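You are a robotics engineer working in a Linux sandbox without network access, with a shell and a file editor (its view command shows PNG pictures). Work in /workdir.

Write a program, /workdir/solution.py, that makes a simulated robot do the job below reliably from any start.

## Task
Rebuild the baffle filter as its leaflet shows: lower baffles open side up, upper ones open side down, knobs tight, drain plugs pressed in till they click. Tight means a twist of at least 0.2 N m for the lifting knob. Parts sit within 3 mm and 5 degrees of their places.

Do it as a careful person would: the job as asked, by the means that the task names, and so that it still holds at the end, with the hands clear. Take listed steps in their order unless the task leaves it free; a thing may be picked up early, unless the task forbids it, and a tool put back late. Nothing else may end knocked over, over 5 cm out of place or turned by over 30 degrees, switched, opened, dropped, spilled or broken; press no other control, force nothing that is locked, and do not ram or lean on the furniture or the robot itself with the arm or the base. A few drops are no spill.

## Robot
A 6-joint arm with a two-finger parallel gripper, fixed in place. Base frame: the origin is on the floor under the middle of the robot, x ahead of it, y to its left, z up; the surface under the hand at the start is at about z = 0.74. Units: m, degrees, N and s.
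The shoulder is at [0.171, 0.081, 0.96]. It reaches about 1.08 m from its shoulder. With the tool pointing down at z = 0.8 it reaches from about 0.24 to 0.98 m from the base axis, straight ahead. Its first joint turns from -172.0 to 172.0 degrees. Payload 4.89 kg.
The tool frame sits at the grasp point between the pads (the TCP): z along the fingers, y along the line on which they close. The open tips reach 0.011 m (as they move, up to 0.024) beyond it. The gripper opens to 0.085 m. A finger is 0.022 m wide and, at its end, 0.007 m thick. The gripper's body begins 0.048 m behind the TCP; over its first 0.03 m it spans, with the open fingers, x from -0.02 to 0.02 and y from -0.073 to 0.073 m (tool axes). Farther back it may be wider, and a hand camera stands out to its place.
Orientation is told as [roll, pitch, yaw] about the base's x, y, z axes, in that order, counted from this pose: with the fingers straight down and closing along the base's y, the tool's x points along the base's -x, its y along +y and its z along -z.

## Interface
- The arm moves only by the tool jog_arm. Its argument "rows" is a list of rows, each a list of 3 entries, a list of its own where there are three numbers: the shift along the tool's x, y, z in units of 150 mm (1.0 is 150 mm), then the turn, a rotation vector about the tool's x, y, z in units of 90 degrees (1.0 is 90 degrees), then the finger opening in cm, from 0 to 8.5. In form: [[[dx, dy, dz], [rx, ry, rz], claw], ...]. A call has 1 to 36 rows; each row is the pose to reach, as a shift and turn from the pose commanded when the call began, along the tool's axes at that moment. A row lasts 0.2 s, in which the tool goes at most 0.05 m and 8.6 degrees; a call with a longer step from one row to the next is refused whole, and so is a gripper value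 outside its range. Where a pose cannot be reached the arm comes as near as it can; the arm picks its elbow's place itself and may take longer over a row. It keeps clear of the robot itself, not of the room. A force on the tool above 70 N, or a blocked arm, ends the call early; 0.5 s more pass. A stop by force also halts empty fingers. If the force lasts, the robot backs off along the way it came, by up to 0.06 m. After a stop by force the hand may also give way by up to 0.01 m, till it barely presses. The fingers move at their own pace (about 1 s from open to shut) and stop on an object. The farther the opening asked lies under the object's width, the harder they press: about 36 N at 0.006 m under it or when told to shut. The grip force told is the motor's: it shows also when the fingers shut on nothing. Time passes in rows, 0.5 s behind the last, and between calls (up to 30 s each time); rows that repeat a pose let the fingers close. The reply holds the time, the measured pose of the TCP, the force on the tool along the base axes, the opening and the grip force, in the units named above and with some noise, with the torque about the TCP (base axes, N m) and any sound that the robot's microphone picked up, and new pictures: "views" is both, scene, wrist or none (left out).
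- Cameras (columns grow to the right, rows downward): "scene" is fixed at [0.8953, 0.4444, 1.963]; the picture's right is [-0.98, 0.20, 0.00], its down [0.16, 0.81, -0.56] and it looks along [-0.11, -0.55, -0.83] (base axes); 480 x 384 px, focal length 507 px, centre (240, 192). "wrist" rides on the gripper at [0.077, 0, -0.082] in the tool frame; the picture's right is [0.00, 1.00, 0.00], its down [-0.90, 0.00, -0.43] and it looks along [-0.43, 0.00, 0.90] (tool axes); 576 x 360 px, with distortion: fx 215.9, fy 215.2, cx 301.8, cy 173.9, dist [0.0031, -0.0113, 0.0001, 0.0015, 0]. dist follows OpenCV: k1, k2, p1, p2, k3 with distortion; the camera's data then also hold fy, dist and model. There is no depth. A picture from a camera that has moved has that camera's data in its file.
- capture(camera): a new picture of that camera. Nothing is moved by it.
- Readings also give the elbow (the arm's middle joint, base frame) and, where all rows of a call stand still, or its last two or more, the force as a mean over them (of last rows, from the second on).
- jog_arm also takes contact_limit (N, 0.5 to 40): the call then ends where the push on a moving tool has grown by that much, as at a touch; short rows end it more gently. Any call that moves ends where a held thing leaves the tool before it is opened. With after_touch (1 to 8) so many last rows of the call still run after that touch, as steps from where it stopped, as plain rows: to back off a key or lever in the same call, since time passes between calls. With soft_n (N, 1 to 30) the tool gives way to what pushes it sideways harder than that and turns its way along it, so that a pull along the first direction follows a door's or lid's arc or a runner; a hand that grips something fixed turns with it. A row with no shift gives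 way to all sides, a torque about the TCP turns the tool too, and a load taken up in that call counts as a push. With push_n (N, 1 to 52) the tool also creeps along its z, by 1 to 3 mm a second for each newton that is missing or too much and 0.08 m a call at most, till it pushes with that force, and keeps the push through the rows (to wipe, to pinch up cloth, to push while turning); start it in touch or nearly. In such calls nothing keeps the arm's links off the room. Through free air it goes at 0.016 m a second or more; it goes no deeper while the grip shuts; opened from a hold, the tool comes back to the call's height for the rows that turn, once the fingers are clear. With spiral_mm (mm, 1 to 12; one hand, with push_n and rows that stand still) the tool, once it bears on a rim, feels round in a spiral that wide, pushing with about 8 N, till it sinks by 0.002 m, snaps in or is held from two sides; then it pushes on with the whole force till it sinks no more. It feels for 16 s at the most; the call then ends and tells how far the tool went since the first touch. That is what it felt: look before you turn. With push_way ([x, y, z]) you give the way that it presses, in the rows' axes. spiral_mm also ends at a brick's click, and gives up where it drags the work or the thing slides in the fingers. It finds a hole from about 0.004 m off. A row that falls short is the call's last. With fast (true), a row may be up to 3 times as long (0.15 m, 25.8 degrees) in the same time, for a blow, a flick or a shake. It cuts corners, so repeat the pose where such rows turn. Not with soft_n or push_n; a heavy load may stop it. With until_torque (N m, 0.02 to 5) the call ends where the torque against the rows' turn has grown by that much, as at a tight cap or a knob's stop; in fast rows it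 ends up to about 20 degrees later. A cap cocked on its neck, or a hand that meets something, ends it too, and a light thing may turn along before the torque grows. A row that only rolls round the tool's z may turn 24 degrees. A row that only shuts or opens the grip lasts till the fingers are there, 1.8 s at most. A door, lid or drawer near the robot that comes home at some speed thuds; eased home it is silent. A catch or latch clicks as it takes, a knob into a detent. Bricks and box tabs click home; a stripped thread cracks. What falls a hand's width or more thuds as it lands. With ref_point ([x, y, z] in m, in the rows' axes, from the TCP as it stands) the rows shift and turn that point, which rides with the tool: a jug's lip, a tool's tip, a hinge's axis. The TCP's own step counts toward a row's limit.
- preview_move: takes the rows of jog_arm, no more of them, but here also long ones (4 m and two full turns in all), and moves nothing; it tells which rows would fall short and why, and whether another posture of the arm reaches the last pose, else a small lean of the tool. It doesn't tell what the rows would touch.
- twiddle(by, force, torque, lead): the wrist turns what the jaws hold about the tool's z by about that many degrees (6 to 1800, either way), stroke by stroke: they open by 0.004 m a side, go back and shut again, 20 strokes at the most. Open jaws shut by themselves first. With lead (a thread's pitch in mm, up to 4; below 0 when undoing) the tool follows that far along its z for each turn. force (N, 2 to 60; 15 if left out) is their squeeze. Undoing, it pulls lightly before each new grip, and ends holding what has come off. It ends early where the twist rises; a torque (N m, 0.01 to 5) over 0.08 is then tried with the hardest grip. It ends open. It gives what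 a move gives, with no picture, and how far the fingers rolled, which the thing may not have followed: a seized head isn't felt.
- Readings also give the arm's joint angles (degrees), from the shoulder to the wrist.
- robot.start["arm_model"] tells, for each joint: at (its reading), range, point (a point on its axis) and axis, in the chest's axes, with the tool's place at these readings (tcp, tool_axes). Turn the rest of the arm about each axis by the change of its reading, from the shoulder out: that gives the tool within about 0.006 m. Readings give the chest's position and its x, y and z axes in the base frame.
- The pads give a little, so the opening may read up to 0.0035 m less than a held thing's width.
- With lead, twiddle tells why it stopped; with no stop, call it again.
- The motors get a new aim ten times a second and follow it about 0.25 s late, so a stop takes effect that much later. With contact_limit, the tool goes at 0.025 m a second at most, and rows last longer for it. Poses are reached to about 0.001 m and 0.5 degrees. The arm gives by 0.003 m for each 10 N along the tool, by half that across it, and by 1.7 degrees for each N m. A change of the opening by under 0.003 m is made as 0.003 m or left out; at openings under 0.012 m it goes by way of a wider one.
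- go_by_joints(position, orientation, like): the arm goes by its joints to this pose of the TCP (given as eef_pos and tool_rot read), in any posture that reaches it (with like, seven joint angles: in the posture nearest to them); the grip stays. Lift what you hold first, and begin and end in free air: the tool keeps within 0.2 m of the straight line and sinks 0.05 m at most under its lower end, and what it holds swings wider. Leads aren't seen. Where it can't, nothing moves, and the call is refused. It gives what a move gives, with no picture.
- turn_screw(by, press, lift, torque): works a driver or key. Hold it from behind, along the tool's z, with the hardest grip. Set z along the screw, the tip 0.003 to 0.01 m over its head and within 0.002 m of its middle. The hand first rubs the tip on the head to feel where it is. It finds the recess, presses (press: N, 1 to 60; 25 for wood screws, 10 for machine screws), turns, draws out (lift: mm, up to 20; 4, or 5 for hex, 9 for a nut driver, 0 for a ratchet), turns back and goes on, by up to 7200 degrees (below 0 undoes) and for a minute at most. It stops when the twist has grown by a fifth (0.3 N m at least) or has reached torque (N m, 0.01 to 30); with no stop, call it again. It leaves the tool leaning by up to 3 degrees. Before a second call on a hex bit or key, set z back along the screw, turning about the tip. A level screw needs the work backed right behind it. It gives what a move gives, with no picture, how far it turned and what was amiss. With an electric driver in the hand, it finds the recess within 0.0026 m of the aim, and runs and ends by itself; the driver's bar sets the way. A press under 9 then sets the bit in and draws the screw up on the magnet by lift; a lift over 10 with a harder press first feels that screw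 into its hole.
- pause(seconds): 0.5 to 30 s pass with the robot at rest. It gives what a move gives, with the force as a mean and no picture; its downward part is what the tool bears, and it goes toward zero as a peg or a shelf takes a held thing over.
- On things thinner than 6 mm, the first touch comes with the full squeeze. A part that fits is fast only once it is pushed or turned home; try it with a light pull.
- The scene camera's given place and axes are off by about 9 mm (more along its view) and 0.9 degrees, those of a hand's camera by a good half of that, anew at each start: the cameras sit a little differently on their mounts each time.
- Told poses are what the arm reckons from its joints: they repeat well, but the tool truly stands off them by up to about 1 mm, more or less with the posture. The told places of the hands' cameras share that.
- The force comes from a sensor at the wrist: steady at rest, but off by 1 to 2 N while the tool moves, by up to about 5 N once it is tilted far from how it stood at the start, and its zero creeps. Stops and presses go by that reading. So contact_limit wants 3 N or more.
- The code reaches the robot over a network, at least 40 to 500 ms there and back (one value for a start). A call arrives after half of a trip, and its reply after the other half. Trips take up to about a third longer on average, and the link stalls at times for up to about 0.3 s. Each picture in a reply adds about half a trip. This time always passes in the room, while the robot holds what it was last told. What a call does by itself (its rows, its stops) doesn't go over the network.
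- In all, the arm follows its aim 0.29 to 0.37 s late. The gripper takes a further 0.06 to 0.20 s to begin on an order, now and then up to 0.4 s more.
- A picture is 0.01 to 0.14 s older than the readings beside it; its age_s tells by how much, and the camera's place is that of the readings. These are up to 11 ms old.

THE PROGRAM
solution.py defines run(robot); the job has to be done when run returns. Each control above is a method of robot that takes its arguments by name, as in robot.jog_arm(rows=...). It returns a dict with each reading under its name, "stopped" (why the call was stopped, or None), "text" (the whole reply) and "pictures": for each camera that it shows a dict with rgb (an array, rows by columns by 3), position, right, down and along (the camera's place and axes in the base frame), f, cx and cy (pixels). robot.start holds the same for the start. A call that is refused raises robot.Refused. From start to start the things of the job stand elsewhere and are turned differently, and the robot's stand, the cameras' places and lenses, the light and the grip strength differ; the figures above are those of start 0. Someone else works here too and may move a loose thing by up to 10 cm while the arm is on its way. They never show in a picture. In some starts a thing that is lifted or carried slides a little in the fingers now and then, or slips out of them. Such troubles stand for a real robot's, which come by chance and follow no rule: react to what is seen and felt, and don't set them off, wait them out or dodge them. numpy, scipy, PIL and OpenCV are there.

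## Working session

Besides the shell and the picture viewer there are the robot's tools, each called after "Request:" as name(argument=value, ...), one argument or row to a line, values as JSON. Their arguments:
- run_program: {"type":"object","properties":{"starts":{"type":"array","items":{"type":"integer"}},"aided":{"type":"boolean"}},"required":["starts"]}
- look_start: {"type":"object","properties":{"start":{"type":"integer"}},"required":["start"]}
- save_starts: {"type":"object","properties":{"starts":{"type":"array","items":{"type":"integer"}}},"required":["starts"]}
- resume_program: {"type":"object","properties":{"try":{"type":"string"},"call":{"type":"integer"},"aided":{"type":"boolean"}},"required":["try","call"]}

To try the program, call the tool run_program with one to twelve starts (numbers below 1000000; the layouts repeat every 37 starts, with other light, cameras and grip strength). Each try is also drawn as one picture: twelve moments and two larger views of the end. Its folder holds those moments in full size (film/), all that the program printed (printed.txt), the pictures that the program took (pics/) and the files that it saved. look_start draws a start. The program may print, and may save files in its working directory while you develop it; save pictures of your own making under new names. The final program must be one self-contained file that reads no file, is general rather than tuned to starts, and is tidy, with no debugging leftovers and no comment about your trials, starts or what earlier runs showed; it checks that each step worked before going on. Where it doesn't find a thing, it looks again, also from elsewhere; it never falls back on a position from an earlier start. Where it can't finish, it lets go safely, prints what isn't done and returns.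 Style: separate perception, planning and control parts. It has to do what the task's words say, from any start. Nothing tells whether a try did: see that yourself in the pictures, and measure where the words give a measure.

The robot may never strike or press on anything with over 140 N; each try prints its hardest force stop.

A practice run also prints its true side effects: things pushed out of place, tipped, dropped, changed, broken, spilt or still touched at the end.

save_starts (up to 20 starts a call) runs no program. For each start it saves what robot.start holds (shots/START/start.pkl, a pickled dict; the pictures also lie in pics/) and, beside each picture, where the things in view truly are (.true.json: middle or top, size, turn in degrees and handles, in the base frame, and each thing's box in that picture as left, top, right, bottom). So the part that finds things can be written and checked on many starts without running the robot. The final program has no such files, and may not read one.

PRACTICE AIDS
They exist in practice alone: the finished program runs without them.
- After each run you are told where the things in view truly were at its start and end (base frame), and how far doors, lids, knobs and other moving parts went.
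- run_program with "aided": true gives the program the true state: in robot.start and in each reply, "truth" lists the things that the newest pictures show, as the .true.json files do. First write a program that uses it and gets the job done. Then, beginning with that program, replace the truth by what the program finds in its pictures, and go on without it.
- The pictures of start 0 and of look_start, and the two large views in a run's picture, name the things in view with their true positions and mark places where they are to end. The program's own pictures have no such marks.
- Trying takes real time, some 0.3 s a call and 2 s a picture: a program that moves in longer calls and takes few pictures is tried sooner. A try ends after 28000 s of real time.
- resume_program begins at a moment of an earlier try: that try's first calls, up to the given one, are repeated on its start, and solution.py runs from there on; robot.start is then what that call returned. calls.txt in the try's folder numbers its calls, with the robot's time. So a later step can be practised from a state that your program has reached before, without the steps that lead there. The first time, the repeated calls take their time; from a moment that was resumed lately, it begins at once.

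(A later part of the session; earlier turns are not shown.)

```bash
cd /workdir; ls runs; cat runs/006_start5/printed.txt | cut -c1-900
```

```text
003_start9
004_start5
005_start5
006_start42
006_start5
STOP stopped in row 8: the force on the tool changed by as much as was asked; the commanded pose now lies on the row's line, as far along as the tool got
touch table 5.6 [0.4499, -0.0002, 0.7635] [0.1, 0.1, 0.0] F [0.1, 0.5, 0.9] T [-0.08, 0.02, -0.01] w 0.0304 0.0 | stopped in row 8: the force on the tool changed by as much as was asked; the commanded pose now lies on the row's line, as far along as the tool got {"joints allow a turn about the tool's z of": [190.0, -150.0], 'stopped in row 8': "the force on the tool changed by as much as was asked; the commanded pose now lies on the row's line, as far along as the tool got"}
    time_s: 5.6 / eef_pos: [0.4499, -0.0002, 0.7635] / tool_rot: [0.1, 0.1, 0.0] / force: [0.1, 0.5, 0.9] / torque: [-0.08, 0.02, -0.01] / gripper_width: 0.0304 / grip_force: 0.0 / joint angles: [-20.1, 16.1, 0.0, 141.6, 157.6, 90.0, -20.2] / elbow: [0.1729, -0.0341, 1.368] / joints allow a turn about the tool's z of: [190.0, -150.0] / chest position: [-0.0001, -0.0001, 0.9601] / chest axes: [[1.0, 0.0, 0.0], [0.0, 1.0, 0.0], [0.0, 0.0, 1.0]] / stopped in row 8: the force on the tool changed by as much as was asked; the commanded pose now lies on the row's line, as far along as the tool got
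rest 6.8 [0.4499, -0.0002, 0.7635] [0.1, 0.1, 0.0] F [0.0, 0.6, 0.4] T [-0.09, 0.02, 0.0] w 0.0304 0.0 | None {'mean force': [-0.01, 0.63, 0.55]}
    time_s: 6.8 / eef_pos: [0.4499, -0.0002, 0.7635] / tool_rot: [0.1, 0.1, 0.0] / force: [0.0, 0.6, 0.4] / mean force: [-0.01, 0.63, 0.55] / torque: [-0.09, 0.02, 0.0] / gripper_width: 0.0304 / grip_force: 0.0 / joint angles: [-20.1, 16.1, 0.0, 141.6, 157.6, 90.0, -20.2] / elbow: [0.1729, -0.0341, 1.368] / chest position: [-0.0001, -0.0001, 0.9601] / chest axes: [[1.0, 0.0, 0.0], [0.0, 1.0, 0.0], [0.0, 0.0, 1.0]]
shot over 12.7 [0.535, 0.4554, 0.8592] [0.0, 0.2, 89.9] F [-0.1, 0.7, -0.1] T [-0.12, -0.02, 0.0] w 0.0464 0.1 | None {'mean force': [-0.09, 0.76, 0.06], "joints allow a turn about the tool's z of": [230.0, -110.0]}
down 14.2 [0.535, 0.4549, 0.7801] [0.0, 0.2, 89.9] F [0.1, 0.6, 0.1] T [-0.09, 0.01, 0.01] w 0.0464 0.0 | None {"joints allow a turn about the tool's z of": [230.0, -110.0]}
grip 0.0 15.8 [0.535, 0.4549, 0.7801] [0.0, 0.2, 89.9] F [-0.5, 0.4, 0.5] T [-0.03, -0.05, 0.01] w 0.03 43.0 | None {'mean force': [-0.29, 0.4, 0.49], "joints allow a turn about the tool's z of": [230.0, -110.0]}
hover 21.6 [0.6289, 0.2606, 0.8245] [-0.2, -0.4, 0.1] F [-0.3, 0.5, -0.1] T [-0.1, -0.07, 0.01] w 0.03 43.0 | None {'mean force': [0.01, 0.52, -0.61], "joints allow a turn about the tool's z of": [160.0, -180.0]}
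shot lower 22.6 [0.6289, 0.2606, 0.8246] [-0.2, -0.4, 0.1] F [-0.2, 0.3, -0.3] T [-0.06, -0.03, 0.01] w 0.03 42.8 | None {'mean force': [-0.23, 0.41, -0.32], "joints allow a turn about the tool's z of": [160.0, -180.0]}
STOP stopped in row 8: the force on the tool changed by as much as was asked; the commanded pose now lies on the row's line, as far along as the tool got
seat 25.2 [0.6288, 0.2604, 0.7956] [-0.2, -0.4, 0.1] F [-0.6, -0.1, 2.1] T [-0.05, -0.05, 0.01] w 0.03 42.9 | stopped in row 8: the force on the tool changed by as much as was asked; the commanded pose now lies on the row's line, as far along as the tool got {"joints allow a turn about the tool's z of": [160.0, -180.0], 'stopped in row 8': "the force on the tool changed by as much as was asked; the commanded pose now lies on the row's line, as far along as the tool got"}
    time_s: 25.2 / eef_pos: [0.6288, 0.2604, 0.7956] / tool_rot: [-0.2, -0.4, 0.1] / force: [-0.6, -0.1, 2.1] / torque: [-0.05, -0.05, 0.01] / gripper_width: 0.03 / grip_force: 42.9 / joint angles: [12.3, 33.4, 0.0, 101.8, 135.5, 90.3, 12.2] / elbow: [0.2871, 0.0571, 1.3148] / joints allow a turn about the tool's z of: [160.0, -180.0] / chest position: [-0.0001, -0.0001, 0.9601] / chest axes: [[1.0, 0.0, 0.0], [0.0, 1.0, 0.0], [0.0, 0.0, 1.0]] / stopped in row 8: the force on the tool changed by as much as was asked; the commanded pose now lies on the row's line, as far along as the tool got
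shot seated 26.2 [0.6288, 0.2604, 0.7956] [-0.2, -0.3, 0.1] F [-0.3, 0.1, 1.6] T [-0.06, -0.06, 0.0] w 0.03 42.9 | None {'mean force': [-0.2, 0.04, 1.81], "joints allow a turn about the tool's z of": [160.0, -180.0]}
grip 3.6 27.3 [0.6288, 0.2607, 0.7956] [-0.1, -0.3, 0.2] F [-0.1, 1.3, 0.4] T [-0.18, -0.01, -0.01] w 0.03 0.0 | stopped in row 1: the force on the tool passed its limit at 70 N (the readings are from after the stop); the commanded pose is now the measured one {'mean force': [-1.3, -0.34, 5.03], "joints allow a turn about the tool's z of": [160.0, -180.0], 'stops so far': '1, the hardest at 70 N', 'stopped in row 1': 'the force on the tool passed its limit at 70 N (the readings are from after the stop); the commanded pose is now the measured one'}
shot after 29.5 [0.6289, 0.2603, 0.8603] [-0.1, -0.2, 0.2] F [0.0, 0.6, -0.1] T [-0.11, -0.01, 0.0] w 0.0355 0.0 | None {'mean force': [0.01, 0.59, -0.09], "joints allow a turn about the tool's z of": [160.0, -180.0], 'stops so far': '1, the hardest at 70 N'}
shot over 33.8 [0.5949, 0.4551, 0.8601] [0.1, 0.0, 90.0] F [-0.3, 0.7, 0.5] T [-0.13, -0.05, 0.0] w 0.0456 0.1 | None {'mean force': [-0.39, 0.68, 0.66], "joints allow a turn about the tool's z of": [230.0, -110.0], 'stops so far': '1, the hardest at 70 N'}
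down 35.3 [0.5949, 0.4551, 0.7817] [0.1, 0.0, 90.0] F [-0.4, 1.1, -0.2] T [-0.18, -0.06, -0.01] w 0.0456 0.0 | None {"joints allow a turn about the tool's z of": [230.0, -110.0], 'stops so far': '1, the hardest at 70 N'}
grip 0.0 37.0 [0.5949, 0.4551, 0.7816] [0.0, 0.0, 90.0] F [-0.2, 1.1, -0.2] T [-0.2, -0.05, 0.01] w 0.03 42.6 | None {'mean force': [-0.49, 1.05, -0.06], "joints allow a turn about the tool's z of": [230.0, -110.0], 'stops so far': '1, the hardest at 70 N'}
hover 42.9 [0.6291, 0.214, 0.825] [0.0, -0.1, 0.0] F [-0.3, 0.8, 0.0] T [-0.12, -0.05, 0.01] w 0.03 42.9 | None {'mean force': [0.29, 0.75, -0.41], "joints allow a turn about the tool's z of": [160.0, -180.0], 'stops so far': '1, the hardest at 70 N'}
shot lower 43.9 [0.6291, 0.214, 0.8252] [0.0, -0.1, 0.0] F [-0.2, 0.7, 0.0] T [-0.12, -0.04, 0.0] w 0.03 42.7 | None {'mean force': [-0.16, 0.74, 0.08], "joints allow a turn about the tool's z of": [160.0, -180.0], 'stops so far': '1, the hardest at 70 N'}
STOP stopped in row 9: the force on the tool changed by as much as was asked; the commanded pose now lies on the row's line, as far along as the tool got
seat 46.8 [0.629, 0.2135, 0.7874] [0.0, -0.1, 0.0] F [-1.1, 0.9, 0.5] T [-0.15, -0.18, 0.01] w 0.03 42.6 | stopped in row 9: the force on the tool changed by as much as was asked; the commanded pose now lies on the row's line, as far along as the tool got {"joints allow a turn about the tool's z of": [160.0, -180.0], 'stops so far': '1, the hardest at 70 N', 'stopped in row 9': "the force on the tool changed by as much as was asked; the commanded pose now lies on the row's line, as far along as the tool got"}
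    time_s: 46.8 / eef_pos: [0.629, 0.2135, 0.7874] / tool_rot: [0.0, -0.1, 0.0] / force: [-1.1, 0.9, 0.5] / torque: [-0.15, -0.18, 0.01] / gripper_width: 0.03 / grip_force: 42.6 / joint angles: [7.9, 32.5, 0.0, 105.1, 137.6, 90.0, 7.8] / elbow: [0.285, 0.0379, 1.3191] / joints allow a turn about the tool's z of: [160.0, -180.0] / chest position: [-0.0001, -0.0001, 0.9601] / chest axes: [[1.0, 0.0, 0.0], [0.0, 1.0, 0.0], [0.0, 0.0, 1.0]] / stops so far: 1, the hardest at 70 N / stopped in row 9: the force on the tool changed by as much as was asked; the commanded pose now lies on the row's line, as far along as the tool got
shot seated 47.8 [0.629, 0.2135, 0.7874] [0.0, -0.1, 0.0] F [-0.7, 0.7, -0.1] T [-0.11, -0.11, 0.02] w 0.03 42.5 | None {'mean force': [-0.67, 0.7, 0.4], "joints allow a turn about the tool's z of": [160.0, -180.0], 'stops so far': '1, the hardest at 70 N'}
grip 3.6 49.7 [0.629, 0.2135, 0.7874] [0.0, -0.1, 0.0] F [-0.7, 0.8, 0.2] T [-0.12, -0.1, 0.01] w 0.0355 0.0 | None {'mean force': [-0.65, 0.76, 0.16], "joints allow a turn about the tool's z of": [160.0, -180.0], 'stops so far': '1, the hardest at 70 N'}
shot after 51.9 [0.6294, 0.2143, 0.86] [0.0, -0.1, 0.0] F [0.4, 1.0, 0.5] T [-0.16, 0.06, -0.02] w 0.0355 0.0 | None {'mean force': [0.31, 0.92, 0.48], "joints allow a turn about the tool's z of": [160.0, -180.0], 'stops so far': '1, the hardest at 70 N'}
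shot over 56.2 [0.5354, -0.1447, 0.8598] [0.2, -0.2, 90.1] F [-0.3, 1.2, 0.3] T [-0.19, -0.04, 0.0] w 0.046 0.1 | None {'mean force': [-0.24, 1.2, 0.1], "joints allow a turn about the tool's z of": [290.0, -50.0], 'stops so far': '1, the hardest at 70 N'}
down 57.7 [0.5353, -0.1444, 0.7809] [0.2, -0.2, 90.1] F [-0.1, -0.2, 0.1] T [0.01, -0.02, 0.01] w 0.0456 0.1 | None {"joints allow a turn about the tool's z of": [290.0, -50.0], 'stops so far': '1, the hardest at 70 N'}
grip 0.0 60.0 [0.5352, -0.1444, 0.781] [0.2, -0.2, 90.1] F [-0.2, 0.1, -0.1] T [-0.02, -0.05, 0.0] w 0.03 42.9 | None {'mean force': [-0.37, 0.16, 0.32], "joints allow a turn about the tool's z of": [290.0, -50.0], 'stops so far': '1, the hardest at 70 N'}
hover 65.9 [0.6288, 0.2377, 0.8298] [0.1, 0.2, 0.0] F [0.2, 0.8, -0.4] T [-0.13, 0.03, 0.0] w 0.03 43.1 | None {'mean force': [0.14, 0.94, -0.62], "joints allow a turn about the tool's z of": [160.0, -180.0], 'stops so far': '1, the hardest at 70 N'}
shot upper 66.9 [0.6288, 0.2377, 0.8298] [0.1, 0.2, 0.0] F [0.1, 0.7, -0.4] T [-0.11, 0.0, 0.0] w 0.03 42.6 | None {'mean force': [0.09, 0.72, -0.52], "joints allow a turn about the tool's z of": [160.0, -180.0], 'stops so far': '1, the hardest at 70 N'}
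STOP stopped in row 8: the force on the tool changed by as much as was asked; the commanded pose now lies on the row's line, as far along as the tool got
seat 69.7 [0.6297, 0.2378, 0.7949] [0.1, -0.1, 0.0] F [0.0, 1.0, 0.9] T [-0.17, -0.1, 0.02] w 0.03 43.3 | stopped in row 8: the force on the tool changed by as much as was asked; the commanded pose now lies on the row's line, as far along as the tool got {"joints allow a turn about the tool's z of": [160.0, -180.0], 'stops so far': '1, the hardest at 70 N', 'stopped in row 8': "the force on the tool changed by as much as was asked; the commanded pose now lies on the row's line, as far along as the tool got"}
    time_s: 69.7 / eef_pos: [0.6297, 0.2378, 0.7949] / tool_rot: [0.1, -0.1, 0.0] / force: [0.0, 1.0, 0.9] / torque: [-0.17, -0.1, 0.02] / gripper_width: 0.03 / grip_force: 43.3 / joint angles: [10.1, 32.6, 0.0, 103.3, 135.9, 89.9, 10.1] / elbow: [0.2841, 0.047, 1.3177] / joints allow a turn about the tool's z of: [160.0, -180.0] / chest position: [-0.0001, -0.0001, 0.9601] / chest axes: [[1.0, 0.0, 0.0], [0.0, 1.0, 0.0], [0.0, 0.0, 1.0]] / stops so far: 1, the hardest at 70 N / stopped in row 8: the force on the tool changed by as much as was asked; the commanded pose now lies on the row's line, as far along as the tool got
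shot seated 70.7 [0.6296, 0.2378, 0.7949] [0.1, -0.1, 0.0] F [0.0, 0.9, 0.8] T [-0.14, -0.05, 0.01] w 0.03 42.3 | None {'mean force': [-0.09, 0.92, 1.06], "joints allow a turn about the tool's z of": [160.0, -180.0], 'stops so far': '1, the hardest at 70 N'}
grip 3.6 72.0 [0.6292, 0.2371, 0.7946] [-0.2, 0.3, 0.0] F [-0.3, 0.8, 0.0] T [-0.13, -0.03, 0.0] w 0.036 0.0 | None {'mean force': [-0.27, 0.77, 0.34], "joints allow a turn about the tool's z of": [160.0, -180.0], 'stops so far': '1, the hardest at 70 N'}
shot after 74.3 [0.6291, 0.2376, 0.8601] [-0.2, 0.3, 0.0] F [-0.4, 0.5, 0.4] T [-0.07, -0.09, 0.0] w 0.036 0.0 | None {'mean force': [-0.37, 0.66, 0.14], "joints allow a turn about the tool's z of": [160.0, -180.0], 'stops so far': '1, the hardest at 70 N'}
shot over 78.6 [0.7685, 0.1702, 0.8591] [0.4, 0.2, 89.9] F [0.2, 0.2, 0.0] T [-0.03, 0.03, 0.0] w 0.0456 0.1 | None {'mean force': [0.2, 0.26, -0.03], "joints allow a turn about the tool's z of": [260.0, -80.0], 'stops so far': '1, the hardest at 70 N'}
down 80.1 [0.7686, 0.17, 0.7757] [0.4, 0.2, 89.9] F [0.1, 1.3, 0.1] T [-0.19, 0.0, 0.01] w 0.0456 0.0 | None {"joints allow a turn about the tool's z of": [260.0, -80.0], 'stops so far': '1, the hardest at 70 N'}
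grip 0.0 81.7 [0.7686, 0.1701, 0.7759] [0.4, 0.2, 89.9] F [0.2, 1.5, 0.1] T [-0.22, -0.03, 0.02] w 0.0295 42.6 | None {'mean force': [0.06, 1.34, 0.09], "joints allow a turn about the tool's z of": [260.0, -80.0], 'stops so far': '1, the hardest at 70 N'}
hover 86.5 [0.5322, 0.1703, 0.8326] [0.4, 0.1, 89.9] F [-0.3, 0.8, -0.6] T [-0.11, -0.04, 0.01] w 0.0295 43.0 | None {'mean force': [0.14, 1.05, -1.35], "joints allow a turn about the tool's z of": [260.0, -90.0], 'stops so far': '1, the hardest at 70 N'}
shot bar 87.5 [0.5322, 0.1702, 0.8327] [0.4, 0.1, 89.9] F [-0.3, 0.8, -0.7] T [-0.11, -0.05, 0.01] w 0.0295 42.2 | None {'mean force': [-0.21, 0.85, -0.68], "joints allow a turn about the tool's z of": [260.0, -90.0], 'stops so far': '1, the hardest at 70 N'}
STOP stopped in row 7: the force on the tool changed by as much as was asked; the commanded pose now lies on the row's line, as far along as the tool got
seat 90.1 [0.5326, 0.1697, 0.8039] [0.4, 0.1, 89.8] F [-0.4, -0.1, 1.7] T [-0.02, -0.01, -0.04] w 0.0295 42.7 | stopped in row 7: the force on the tool changed by as much as was asked; the commanded pose now lies on the row's line, as far along as the tool got {"joints allow a turn about the tool's z of": [260.0, -90.0], 'stops so far': '1, the hardest at 70 N', 'stopped in row 7': "the force on the tool changed by as much as was asked; the commanded pose now lies on the row's line, as far along as the tool got"}
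    time_s: 90.1 / eef_pos: [0.5326, 0.1697, 0.8039] / tool_rot: [0.4, 0.1, 89.8] / force: [-0.4, -0.1, 1.7] / torque: [-0.02, -0.01, -0.04] / gripper_width: 0.0295 / grip_force: 42.7 / joint angles: [4.3, 20.4, 0.0, 122.3, 142.3, 90.1, -85.5] / elbow: [0.207, 0.018, 1.3581] / joints allow a turn about the tool's z of: [260.0, -90.0] / chest position: [-0.0001, -0.0001, 0.9601] / chest axes: [[1.0, 0.0, 0.0], [0.0, 1.0, 0.0], [0.0, 0.0, 1.0]] / stops so far: 1, the hardest at 70 N / stopped in row 7: the force on the tool changed by as much as was asked; the commanded pose now lies on the row's line, as far along as the tool got
shot seated 91.1 [0.5326, 0.1697, 0.8039] [0.4, 0.1, 89.8] F [-0.1, 0.2, 0.8] T [-0.02, -0.02, 0.0] w 0.0295 43.0 | None {'mean force': [-0.19, 0.11, 0.77], "joints allow a turn about the tool's z of": [260.0, -90.0], 'stops so far': '1, the hardest at 70 N'}
grip 3.8 92.6 [0.5326, 0.1698, 0.8039] [0.4, 0.1, 89.8] F [-0.1, 0.0, 0.7] T [-0.02, -0.02, 0.01] w 0.0389 0.0 | None {'mean force': [-0.15, 0.14, 0.71], "joints allow a turn about the tool's z of": [260.0, -90.0], 'stops so far': '1, the hardest at 70 N'}
shot after 94.9 [0.5327, 0.1699, 0.8599] [0.4, 0.1, 89.8] F [-0.2, 0.2, 0.2] T [-0.04, -0.02, 0.0] w 0.0389 0.0 | None {'mean force': [-0.09, 0.29, 0.15], "joints allow a turn about the tool's z of": [260.0, -90.0], 'stops so far': '1, the hardest at 70 N'}
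shot over 98.4 [0.8112, -0.042, 0.8602] [0.0, 0.0, 90.4] F [-0.2, 1.1, 0.1] T [-0.17, -0.03, 0.01] w 0.0456 0.0 | None {'mean force': [-0.17, 1.13, 0.25], "joints allow a turn about the tool's z of": [270.0, -70.0], 'stops so far': '1, the hardest at 70 N'}
down 99.9 [0.8112, -0.0419, 0.7872] [0.0, 0.0, 90.4] F [-0.4, 1.1, 0.5] T [-0.18, -0.05, 0.01] w 0.0456 0.0 | None {"joints allow a turn about the tool's z of": [270.0, -70.0], 'stops so far': '1, the hardest at 70 N'}
grip 0.0 101.5 [0.8112, -0.0419, 0.7874] [0.0, 0.0, 90.4] F [-0.5, 1.1, 0.8] T [-0.16, -0.05, 0.01] w 0.0281 42.6 | None {'mean force': [-0.32, 1.03, 0.7], "joints allow a turn about the tool's z of": [270.0, -70.0], 'stops so far': '1, the hardest at 70 N'}
hover 108.3 [0.5248, 0.145, 0.8448] [0.0, 0.0, 90.4] F [-0.2, 0.5, 0.3] T [-0.09, -0.04, 0.01] w 0.0281 43.0 | None {'mean force': [-0.1, 0.68, 0.12], "joints allow a turn about the tool's z of": [260.0, -80.0], 'stops so far': '1, the hardest at 70 N'}
shot knob 109.3 [0.5249, 0.1449, 0.8448] [0.0, 0.0, 90.4] F [-0.1, 0.6, 0.4] T [-0.1, -0.02, 0.01] w 0.0281 43.0 | None {'mean force': [-0.14, 0.58, 0.34], "joints allow a turn about the tool's z of": [260.0, -80.0], 'stops so far': '1, the hardest at 70 N'}
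STOP stopped in row 6: the force on the tool changed by as much as was asked; the commanded pose now lies on the row's line, as far along as the tool got
seat 111.3 [0.5247, 0.1454, 0.8323] [0.0, 0.0, 90.4] F [-0.3, 1.1, 1.7] T [-0.17, 0.01, 0.01] w 0.0281 43.3 | stopped in row 6: the force on the tool changed by as much as was asked; the commanded pose now lies on the row's line, as far along as the tool got {"joints allow a turn about the tool's z of": [260.0, -80.0], 'stops so far': '1, the hardest at 70 N', 'stopped in row 6': "the force on the tool changed by as much as was asked; the commanded pose now lies on the row's line, as far along as the tool got"}
    time_s: 111.3 / eef_pos: [0.5247, 0.1454, 0.8323] / tool_rot: [0.0, 0.0, 90.4] / force: [-0.3, 1.1, 1.7] / torque: [-0.17, 0.01, 0.01] / gripper_width: 0.0281 / grip_force: 43.3 / joint angles: [1.4, 15.1, 0.0, 123.9, 139.0, 90.0, -89.0] / elbow: [0.1708, 0.01, 1.37] / joints allow a turn about the tool's z of: [260.0, -80.0] / chest position: [-0.0001, -0.0001, 0.9601] / chest axes: [[1.0, 0.0, 0.0], [0.0, 1.0, 0.0], [0.0, 0.0, 1.0]] / stops so far: 1, the hardest at 70 N / stopped in row 6: the force on the tool changed by as much as was asked; the commanded pose now lies on the row's line, as far along as the tool got
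shot seated 112.3 [0.5247, 0.1454, 0.8323] [0.0, 0.0, 90.4] F [0.0, 0.9, 0.7] T [-0.15, -0.02, 0.01] w 0.0281 43.0 | None {'mean force': [0.06, 0.94, 0.84], "joints allow a turn about the tool's z of": [260.0, -80.0], 'stops so far': '1, the hardest at 70 N'}
twiddle 178.3 [0.524, 0.1448, 0.8309] [0.5, -0.6, -149.7] F [-0.1, 0.5, 0.6] T [-0.09, -0.01, 0.0] w 0.0413 0.1 | None {'mean force': [0.01, 0.52, 0.61], 'stops so far': '1, the hardest at 70 N', 'fingers rolled': 1140.0, 'strokes': 7}
    time_s: 178.3 / eef_pos: [0.524, 0.1448, 0.8309] / tool_rot: [0.5, -0.6, -149.7] / force: [-0.1, 0.5, 0.6] / mean force: [0.01, 0.52, 0.61] / torque: [-0.09, -0.01, 0.0] / gripper_width: 0.0413 / grip_force: 0.1 / joint angles: [1.7, 15.4, 0.0, 123.7, 138.8, 90.8, 151.4] / elbow: [0.1719, 0.0099, 1.37] / chest position: [-0.0001, -0.0001, 0.9601] / chest axes: [[1.0, 0.0, 0.0], [0.0, 1.0, 0.0], [0.0, 0.0, 1.0]] / stops so far: 1, the hardest at 70 N / fingers rolled: 1140.0 / strokes: 7
shot tw 179.3 [0.524, 0.1448, 0.8309] [0.5, -0.6, -149.7] F [0.0, 0.4, 0.8] T [-0.07, -0.01, 0.0] w 0.0413 0.2 | None {'mean force': [-0.04, 0.44, 0.61], "joints allow a turn about the tool's z of": [20.0, -320.0], 'stops so far': '1, the hardest at 70 N'}
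twiddle 243.3 [0.5249, 0.145, 0.8301] [-0.2, -0.3, -150.4] F [-0.5, 0.8, 0.4] T [-0.12, -0.08, 0.02] w 0.0413 0.0 | None {'mean force': [-0.44, 0.77, 0.49], 'stops so far': '1, the hardest at 70 N', 'fingers rolled': 900.0, 'strokes': 6}
    time_s: 243.3 / eef_pos: [0.5249, 0.145, 0.8301] / tool_rot: [-0.2, -0.3, -150.4] / force: [-0.5, 0.8, 0.4] / mean force: [-0.44, 0.77, 0.49] / torque: [-0.12, -0.08, 0.02] / gripper_width: 0.0413 / grip_force: 0.0 / joint angles: [1.3, 15.5, 0.0, 123.7, 138.8, 90.0, 151.7] / elbow: [0.173, 0.0101, 1.3702] / chest position: [-0.0001, -0.0001, 0.9601] / chest axes: [[1.0, 0.0, 0.0], [0.0, 1.0, 0.0], [0.0, 0.0, 1.0]] / stops so far: 1, the hardest at 70 N / fingers rolled: 900.0 / strokes: 6
shot tw 244.3 [0.5249, 0.145, 0.8301] [-0.2, -0.3, -150.4] F [-0.5, 0.8, 0.5] T [-0.13, -0.07, 0.01] w 0.0413 0.1 | None {'mean force': [-0.53, 0.83, 0.58], "joints allow a turn about the tool's z of": [20.0, -320.0], 'stops so far': '1, the hardest at 70 N'}
twiddle 269.5 [0.5248, 0.1447, 0.8302] [-0.7, 0.3, -61.5] F [-0.1, 1.2, 0.2] T [-0.18, -0.03, 0.0] w 0.0415 0.0 | the twist at the wrist rose to the torque asked for {'mean force': [-0.12, 1.22, 0.04], 'stops so far': '1, the hardest at 70 N', 'fingers rolled': 130.0, 'strokes': 3}
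    time_s: 269.5 / eef_pos: [0.5248, 0.1447, 0.8302] / tool_rot: [-0.7, 0.3, -61.5] / force: [-0.1, 1.2, 0.2] / mean force: [-0.12, 1.22, 0.04] / torque: [-0.18, -0.03, 0.0] / gripper_width: 0.0415 / grip_force: 0.0 / joint angles: [1.3, 15.6, 0.0, 123.4, 138.3, 90.0, 62.8] / elbow: [0.1741, 0.0099, 1.369] / chest position: [-0.0001, -0.0001, 0.9601] / chest axes: [[1.0, 0.0, 0.0], [0.0, 1.0, 0.0], [0.0, 0.0, 1.0]] / stops so far: 1, the hardest at 70 N / fingers rolled: 130.0 / strokes: 3 / stopped: the twist at the wrist rose to the torque asked for
shot tw 270.5 [0.5248, 0.1448, 0.8302] [-0.6, 0.3, -61.5] F [-0.1, 1.3, 0.1] T [-0.19, -0.03, 0.02] w 0.0415 0.1 | None {'mean force': [-0.19, 1.25, 0.03], "joints allow a turn about the tool's z of": [110.0, -230.0], 'stops so far': '1, the hardest at 70 N'}
grip 4.5 272.2 [0.5248, 0.1447, 0.8302] [-0.6, 0.3, -61.5] F [-0.1, 1.2, 0.1] T [-0.18, -0.02, -0.01] w 0.0456 0.1 | None {'mean force': [-0.18, 1.26, 0.02], "joints allow a turn about the tool's z of": [110.0, -230.0], 'stops so far': '1, the hardest at 70 N'}
shot after 274.4 [0.5248, 0.1447, 0.8801] [-0.6, 0.3, -61.5] F [-0.6, 0.8, 0.4] T [-0.13, -0.07, 0.0] w 0.0456 0.0 | None {'mean force': [-0.5, 0.92, 0.45], "joints allow a turn about the tool's z of": [110.0, -230.0], 'stops so far': '1, the hardest at 70 N'}
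```

```bash
cd /workdir; ls; cat explore_base.py; cat geo.py
```

```text
corr5.npy
dimframe.py
dimparts.py
explore_base.py
fitlib.py
framefit.pkl
framefit2.pkl
geo.py
mask5.npy
mont.py
pics
runs
shots
solution.py
start0
stats.py
t.py
t2.py
v
import numpy as np, cv2, pickle, os, sys, time
from scipy.spatial.transform import Rotation as Rot
R0=np.diag([-1.,1,-1])
def pose_of(r):
    return np.array(r['eef_pos'],float), Rot.from_euler('xyz',r['tool_rot'],degrees=True).as_matrix()@R0
def rot(roll,pitch,yaw): return Rot.from_euler('xyz',[roll,pitch,yaw],degrees=True).as_matrix()@R0
class Arm:
    def __init__(s,robot):
        s.r=robot; s.last=robot.start; s.p,s.R=pose_of(s.last); s.claw=s.last['gripper_width']*100; s.claw=min(s.claw,8.5); s.log=[]
    def move(s,p,R=None,claw=None,step=0.045,astep=8,hold=0,**kw):
        p=np.array(p,float); R=s.R if R is None else R
        if claw is not None: s.claw=claw
        while True:
            d=s.R.T@(p-s.p); w=Rot.from_matrix(s.R.T@R).as_rotvec(degrees=True)
            n=max(1,int(np.ceil(max(np.linalg.norm(d)/step,np.linalg.norm(w)/astep))))
            m=min(n,34)
            rows=[[list(d*i/n/0.15),list(w*i/n/90),s.claw] for i in range(1,m+1)]
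            k=dict(kw)
            if m<n: k.pop('views',None)
            else: rows+= [rows[-1]]*hold
            r=s.r.jog_arm(rows=rows,**k); s.last=r
            if r['stopped']:
                print('STOP',r['stopped']); s.p,s.R=pose_of(r); return r
            s.p=s.p+s.R@d*m/n; s.R=s.R@Rot.from_rotvec(w*m/n,degrees=True).as_matrix()
            if m==n: return r
    def shot(s,name,cam='wrist'):
        r=s.r.capture(camera=cam)
        pickle.dump({'pic':r['pictures'][cam],'pose':pose_of(s.last),'truth':r.get('truth')},open(name+'.pkl','wb'))
        cv2.imwrite(name+'.png',r['pictures'][cam]['rgb'][:,:,::-1])
        return r
CAM=np.array([0.077,0,-0.082]); ALONG=np.array([-0.43,0,0.903])
def look_pose(target,dist,R):
    c=np.array(target)-R@ALONG*dist
    return c-R@CAM
import pickle,numpy as np,cv2,glob
from scipy.spatial.transform import Rotation as Rot
np.set_printoptions(precision=4,suppress=True,linewidth=200)
class Cam:
    def __init__(s,pic,corr=np.zeros(6)):
        s.pic=pic; s.rgb=pic['rgb']
        s.R0=np.stack([pic['right'],pic['down'],pic['along']],1); u,_,v=np.linalg.svd(s.R0); s.R0=u@v
        s.p0=np.array(pic['position']); s.K=np.array([[pic['f'],0,pic['cx']],[0,pic.get('fy',pic['f']),pic['cy']],[0,0,1]])
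        s.d=np.array(pic.get('dist',np.zeros(5)),float); s.set(corr)
    def set(s,c):
        s.p=s.p0+s.R0@c[:3]; s.R=s.R0@Rot.from_rotvec(c[3:6]).as_matrix(); return s
    def proj(s,P):
        q=(np.asarray(P,float)-s.p)@s.R; x=q[...,0]/q[...,2]; y=q[...,1]/q[...,2]; r=x*x+y*y
        k1,k2,p1,p2,k3=s.d; g=1+r*(k1+r*(k2+r*k3))
        u=x*g+2*p1*x*y+p2*(r+2*x*x); v=y*g+p1*(r+2*y*y)+2*p2*x*y
        o=np.stack([u*s.K[0,0]+s.K[0,2]-.5,v*s.K[1,1]+s.K[1,2]-.5],-1)
        o[(q[...,2]<0.005)|(r>3.6)]=-1000
        return o
    def ray(s,uv):
        uv=np.asarray(uv,float).reshape(-1,1,2)+.5
        n=cv2.undistortPointsIter(uv,s.K,s.d,None,None,(3,50,1e-9))[:,0]
        d=np.c_[n,np.ones(len(n))]@s.R.T
        return d/np.linalg.norm(d,axis=1)[:,None]
    def hit(s,uv,z):
        d=s.ray(uv); return s.p+d*((z-s.p[2])/d[:,2])[:,None]
    def ortho(s,x0,x1,y0,y1,z,res):
        X,Y=np.meshgrid(np.arange(x1,x0,-res),np.arange(y1,y0,-res),indexing='ij')
        uv=s.proj(np.stack([X,Y,np.full_like(X,z)],-1)).astype('f')
        return cv2.remap(s.rgb,uv[...,0],uv[...,1],cv2.INTER_CUBIC)
def load(f): return pickle.load(open(f,'rb'))
```

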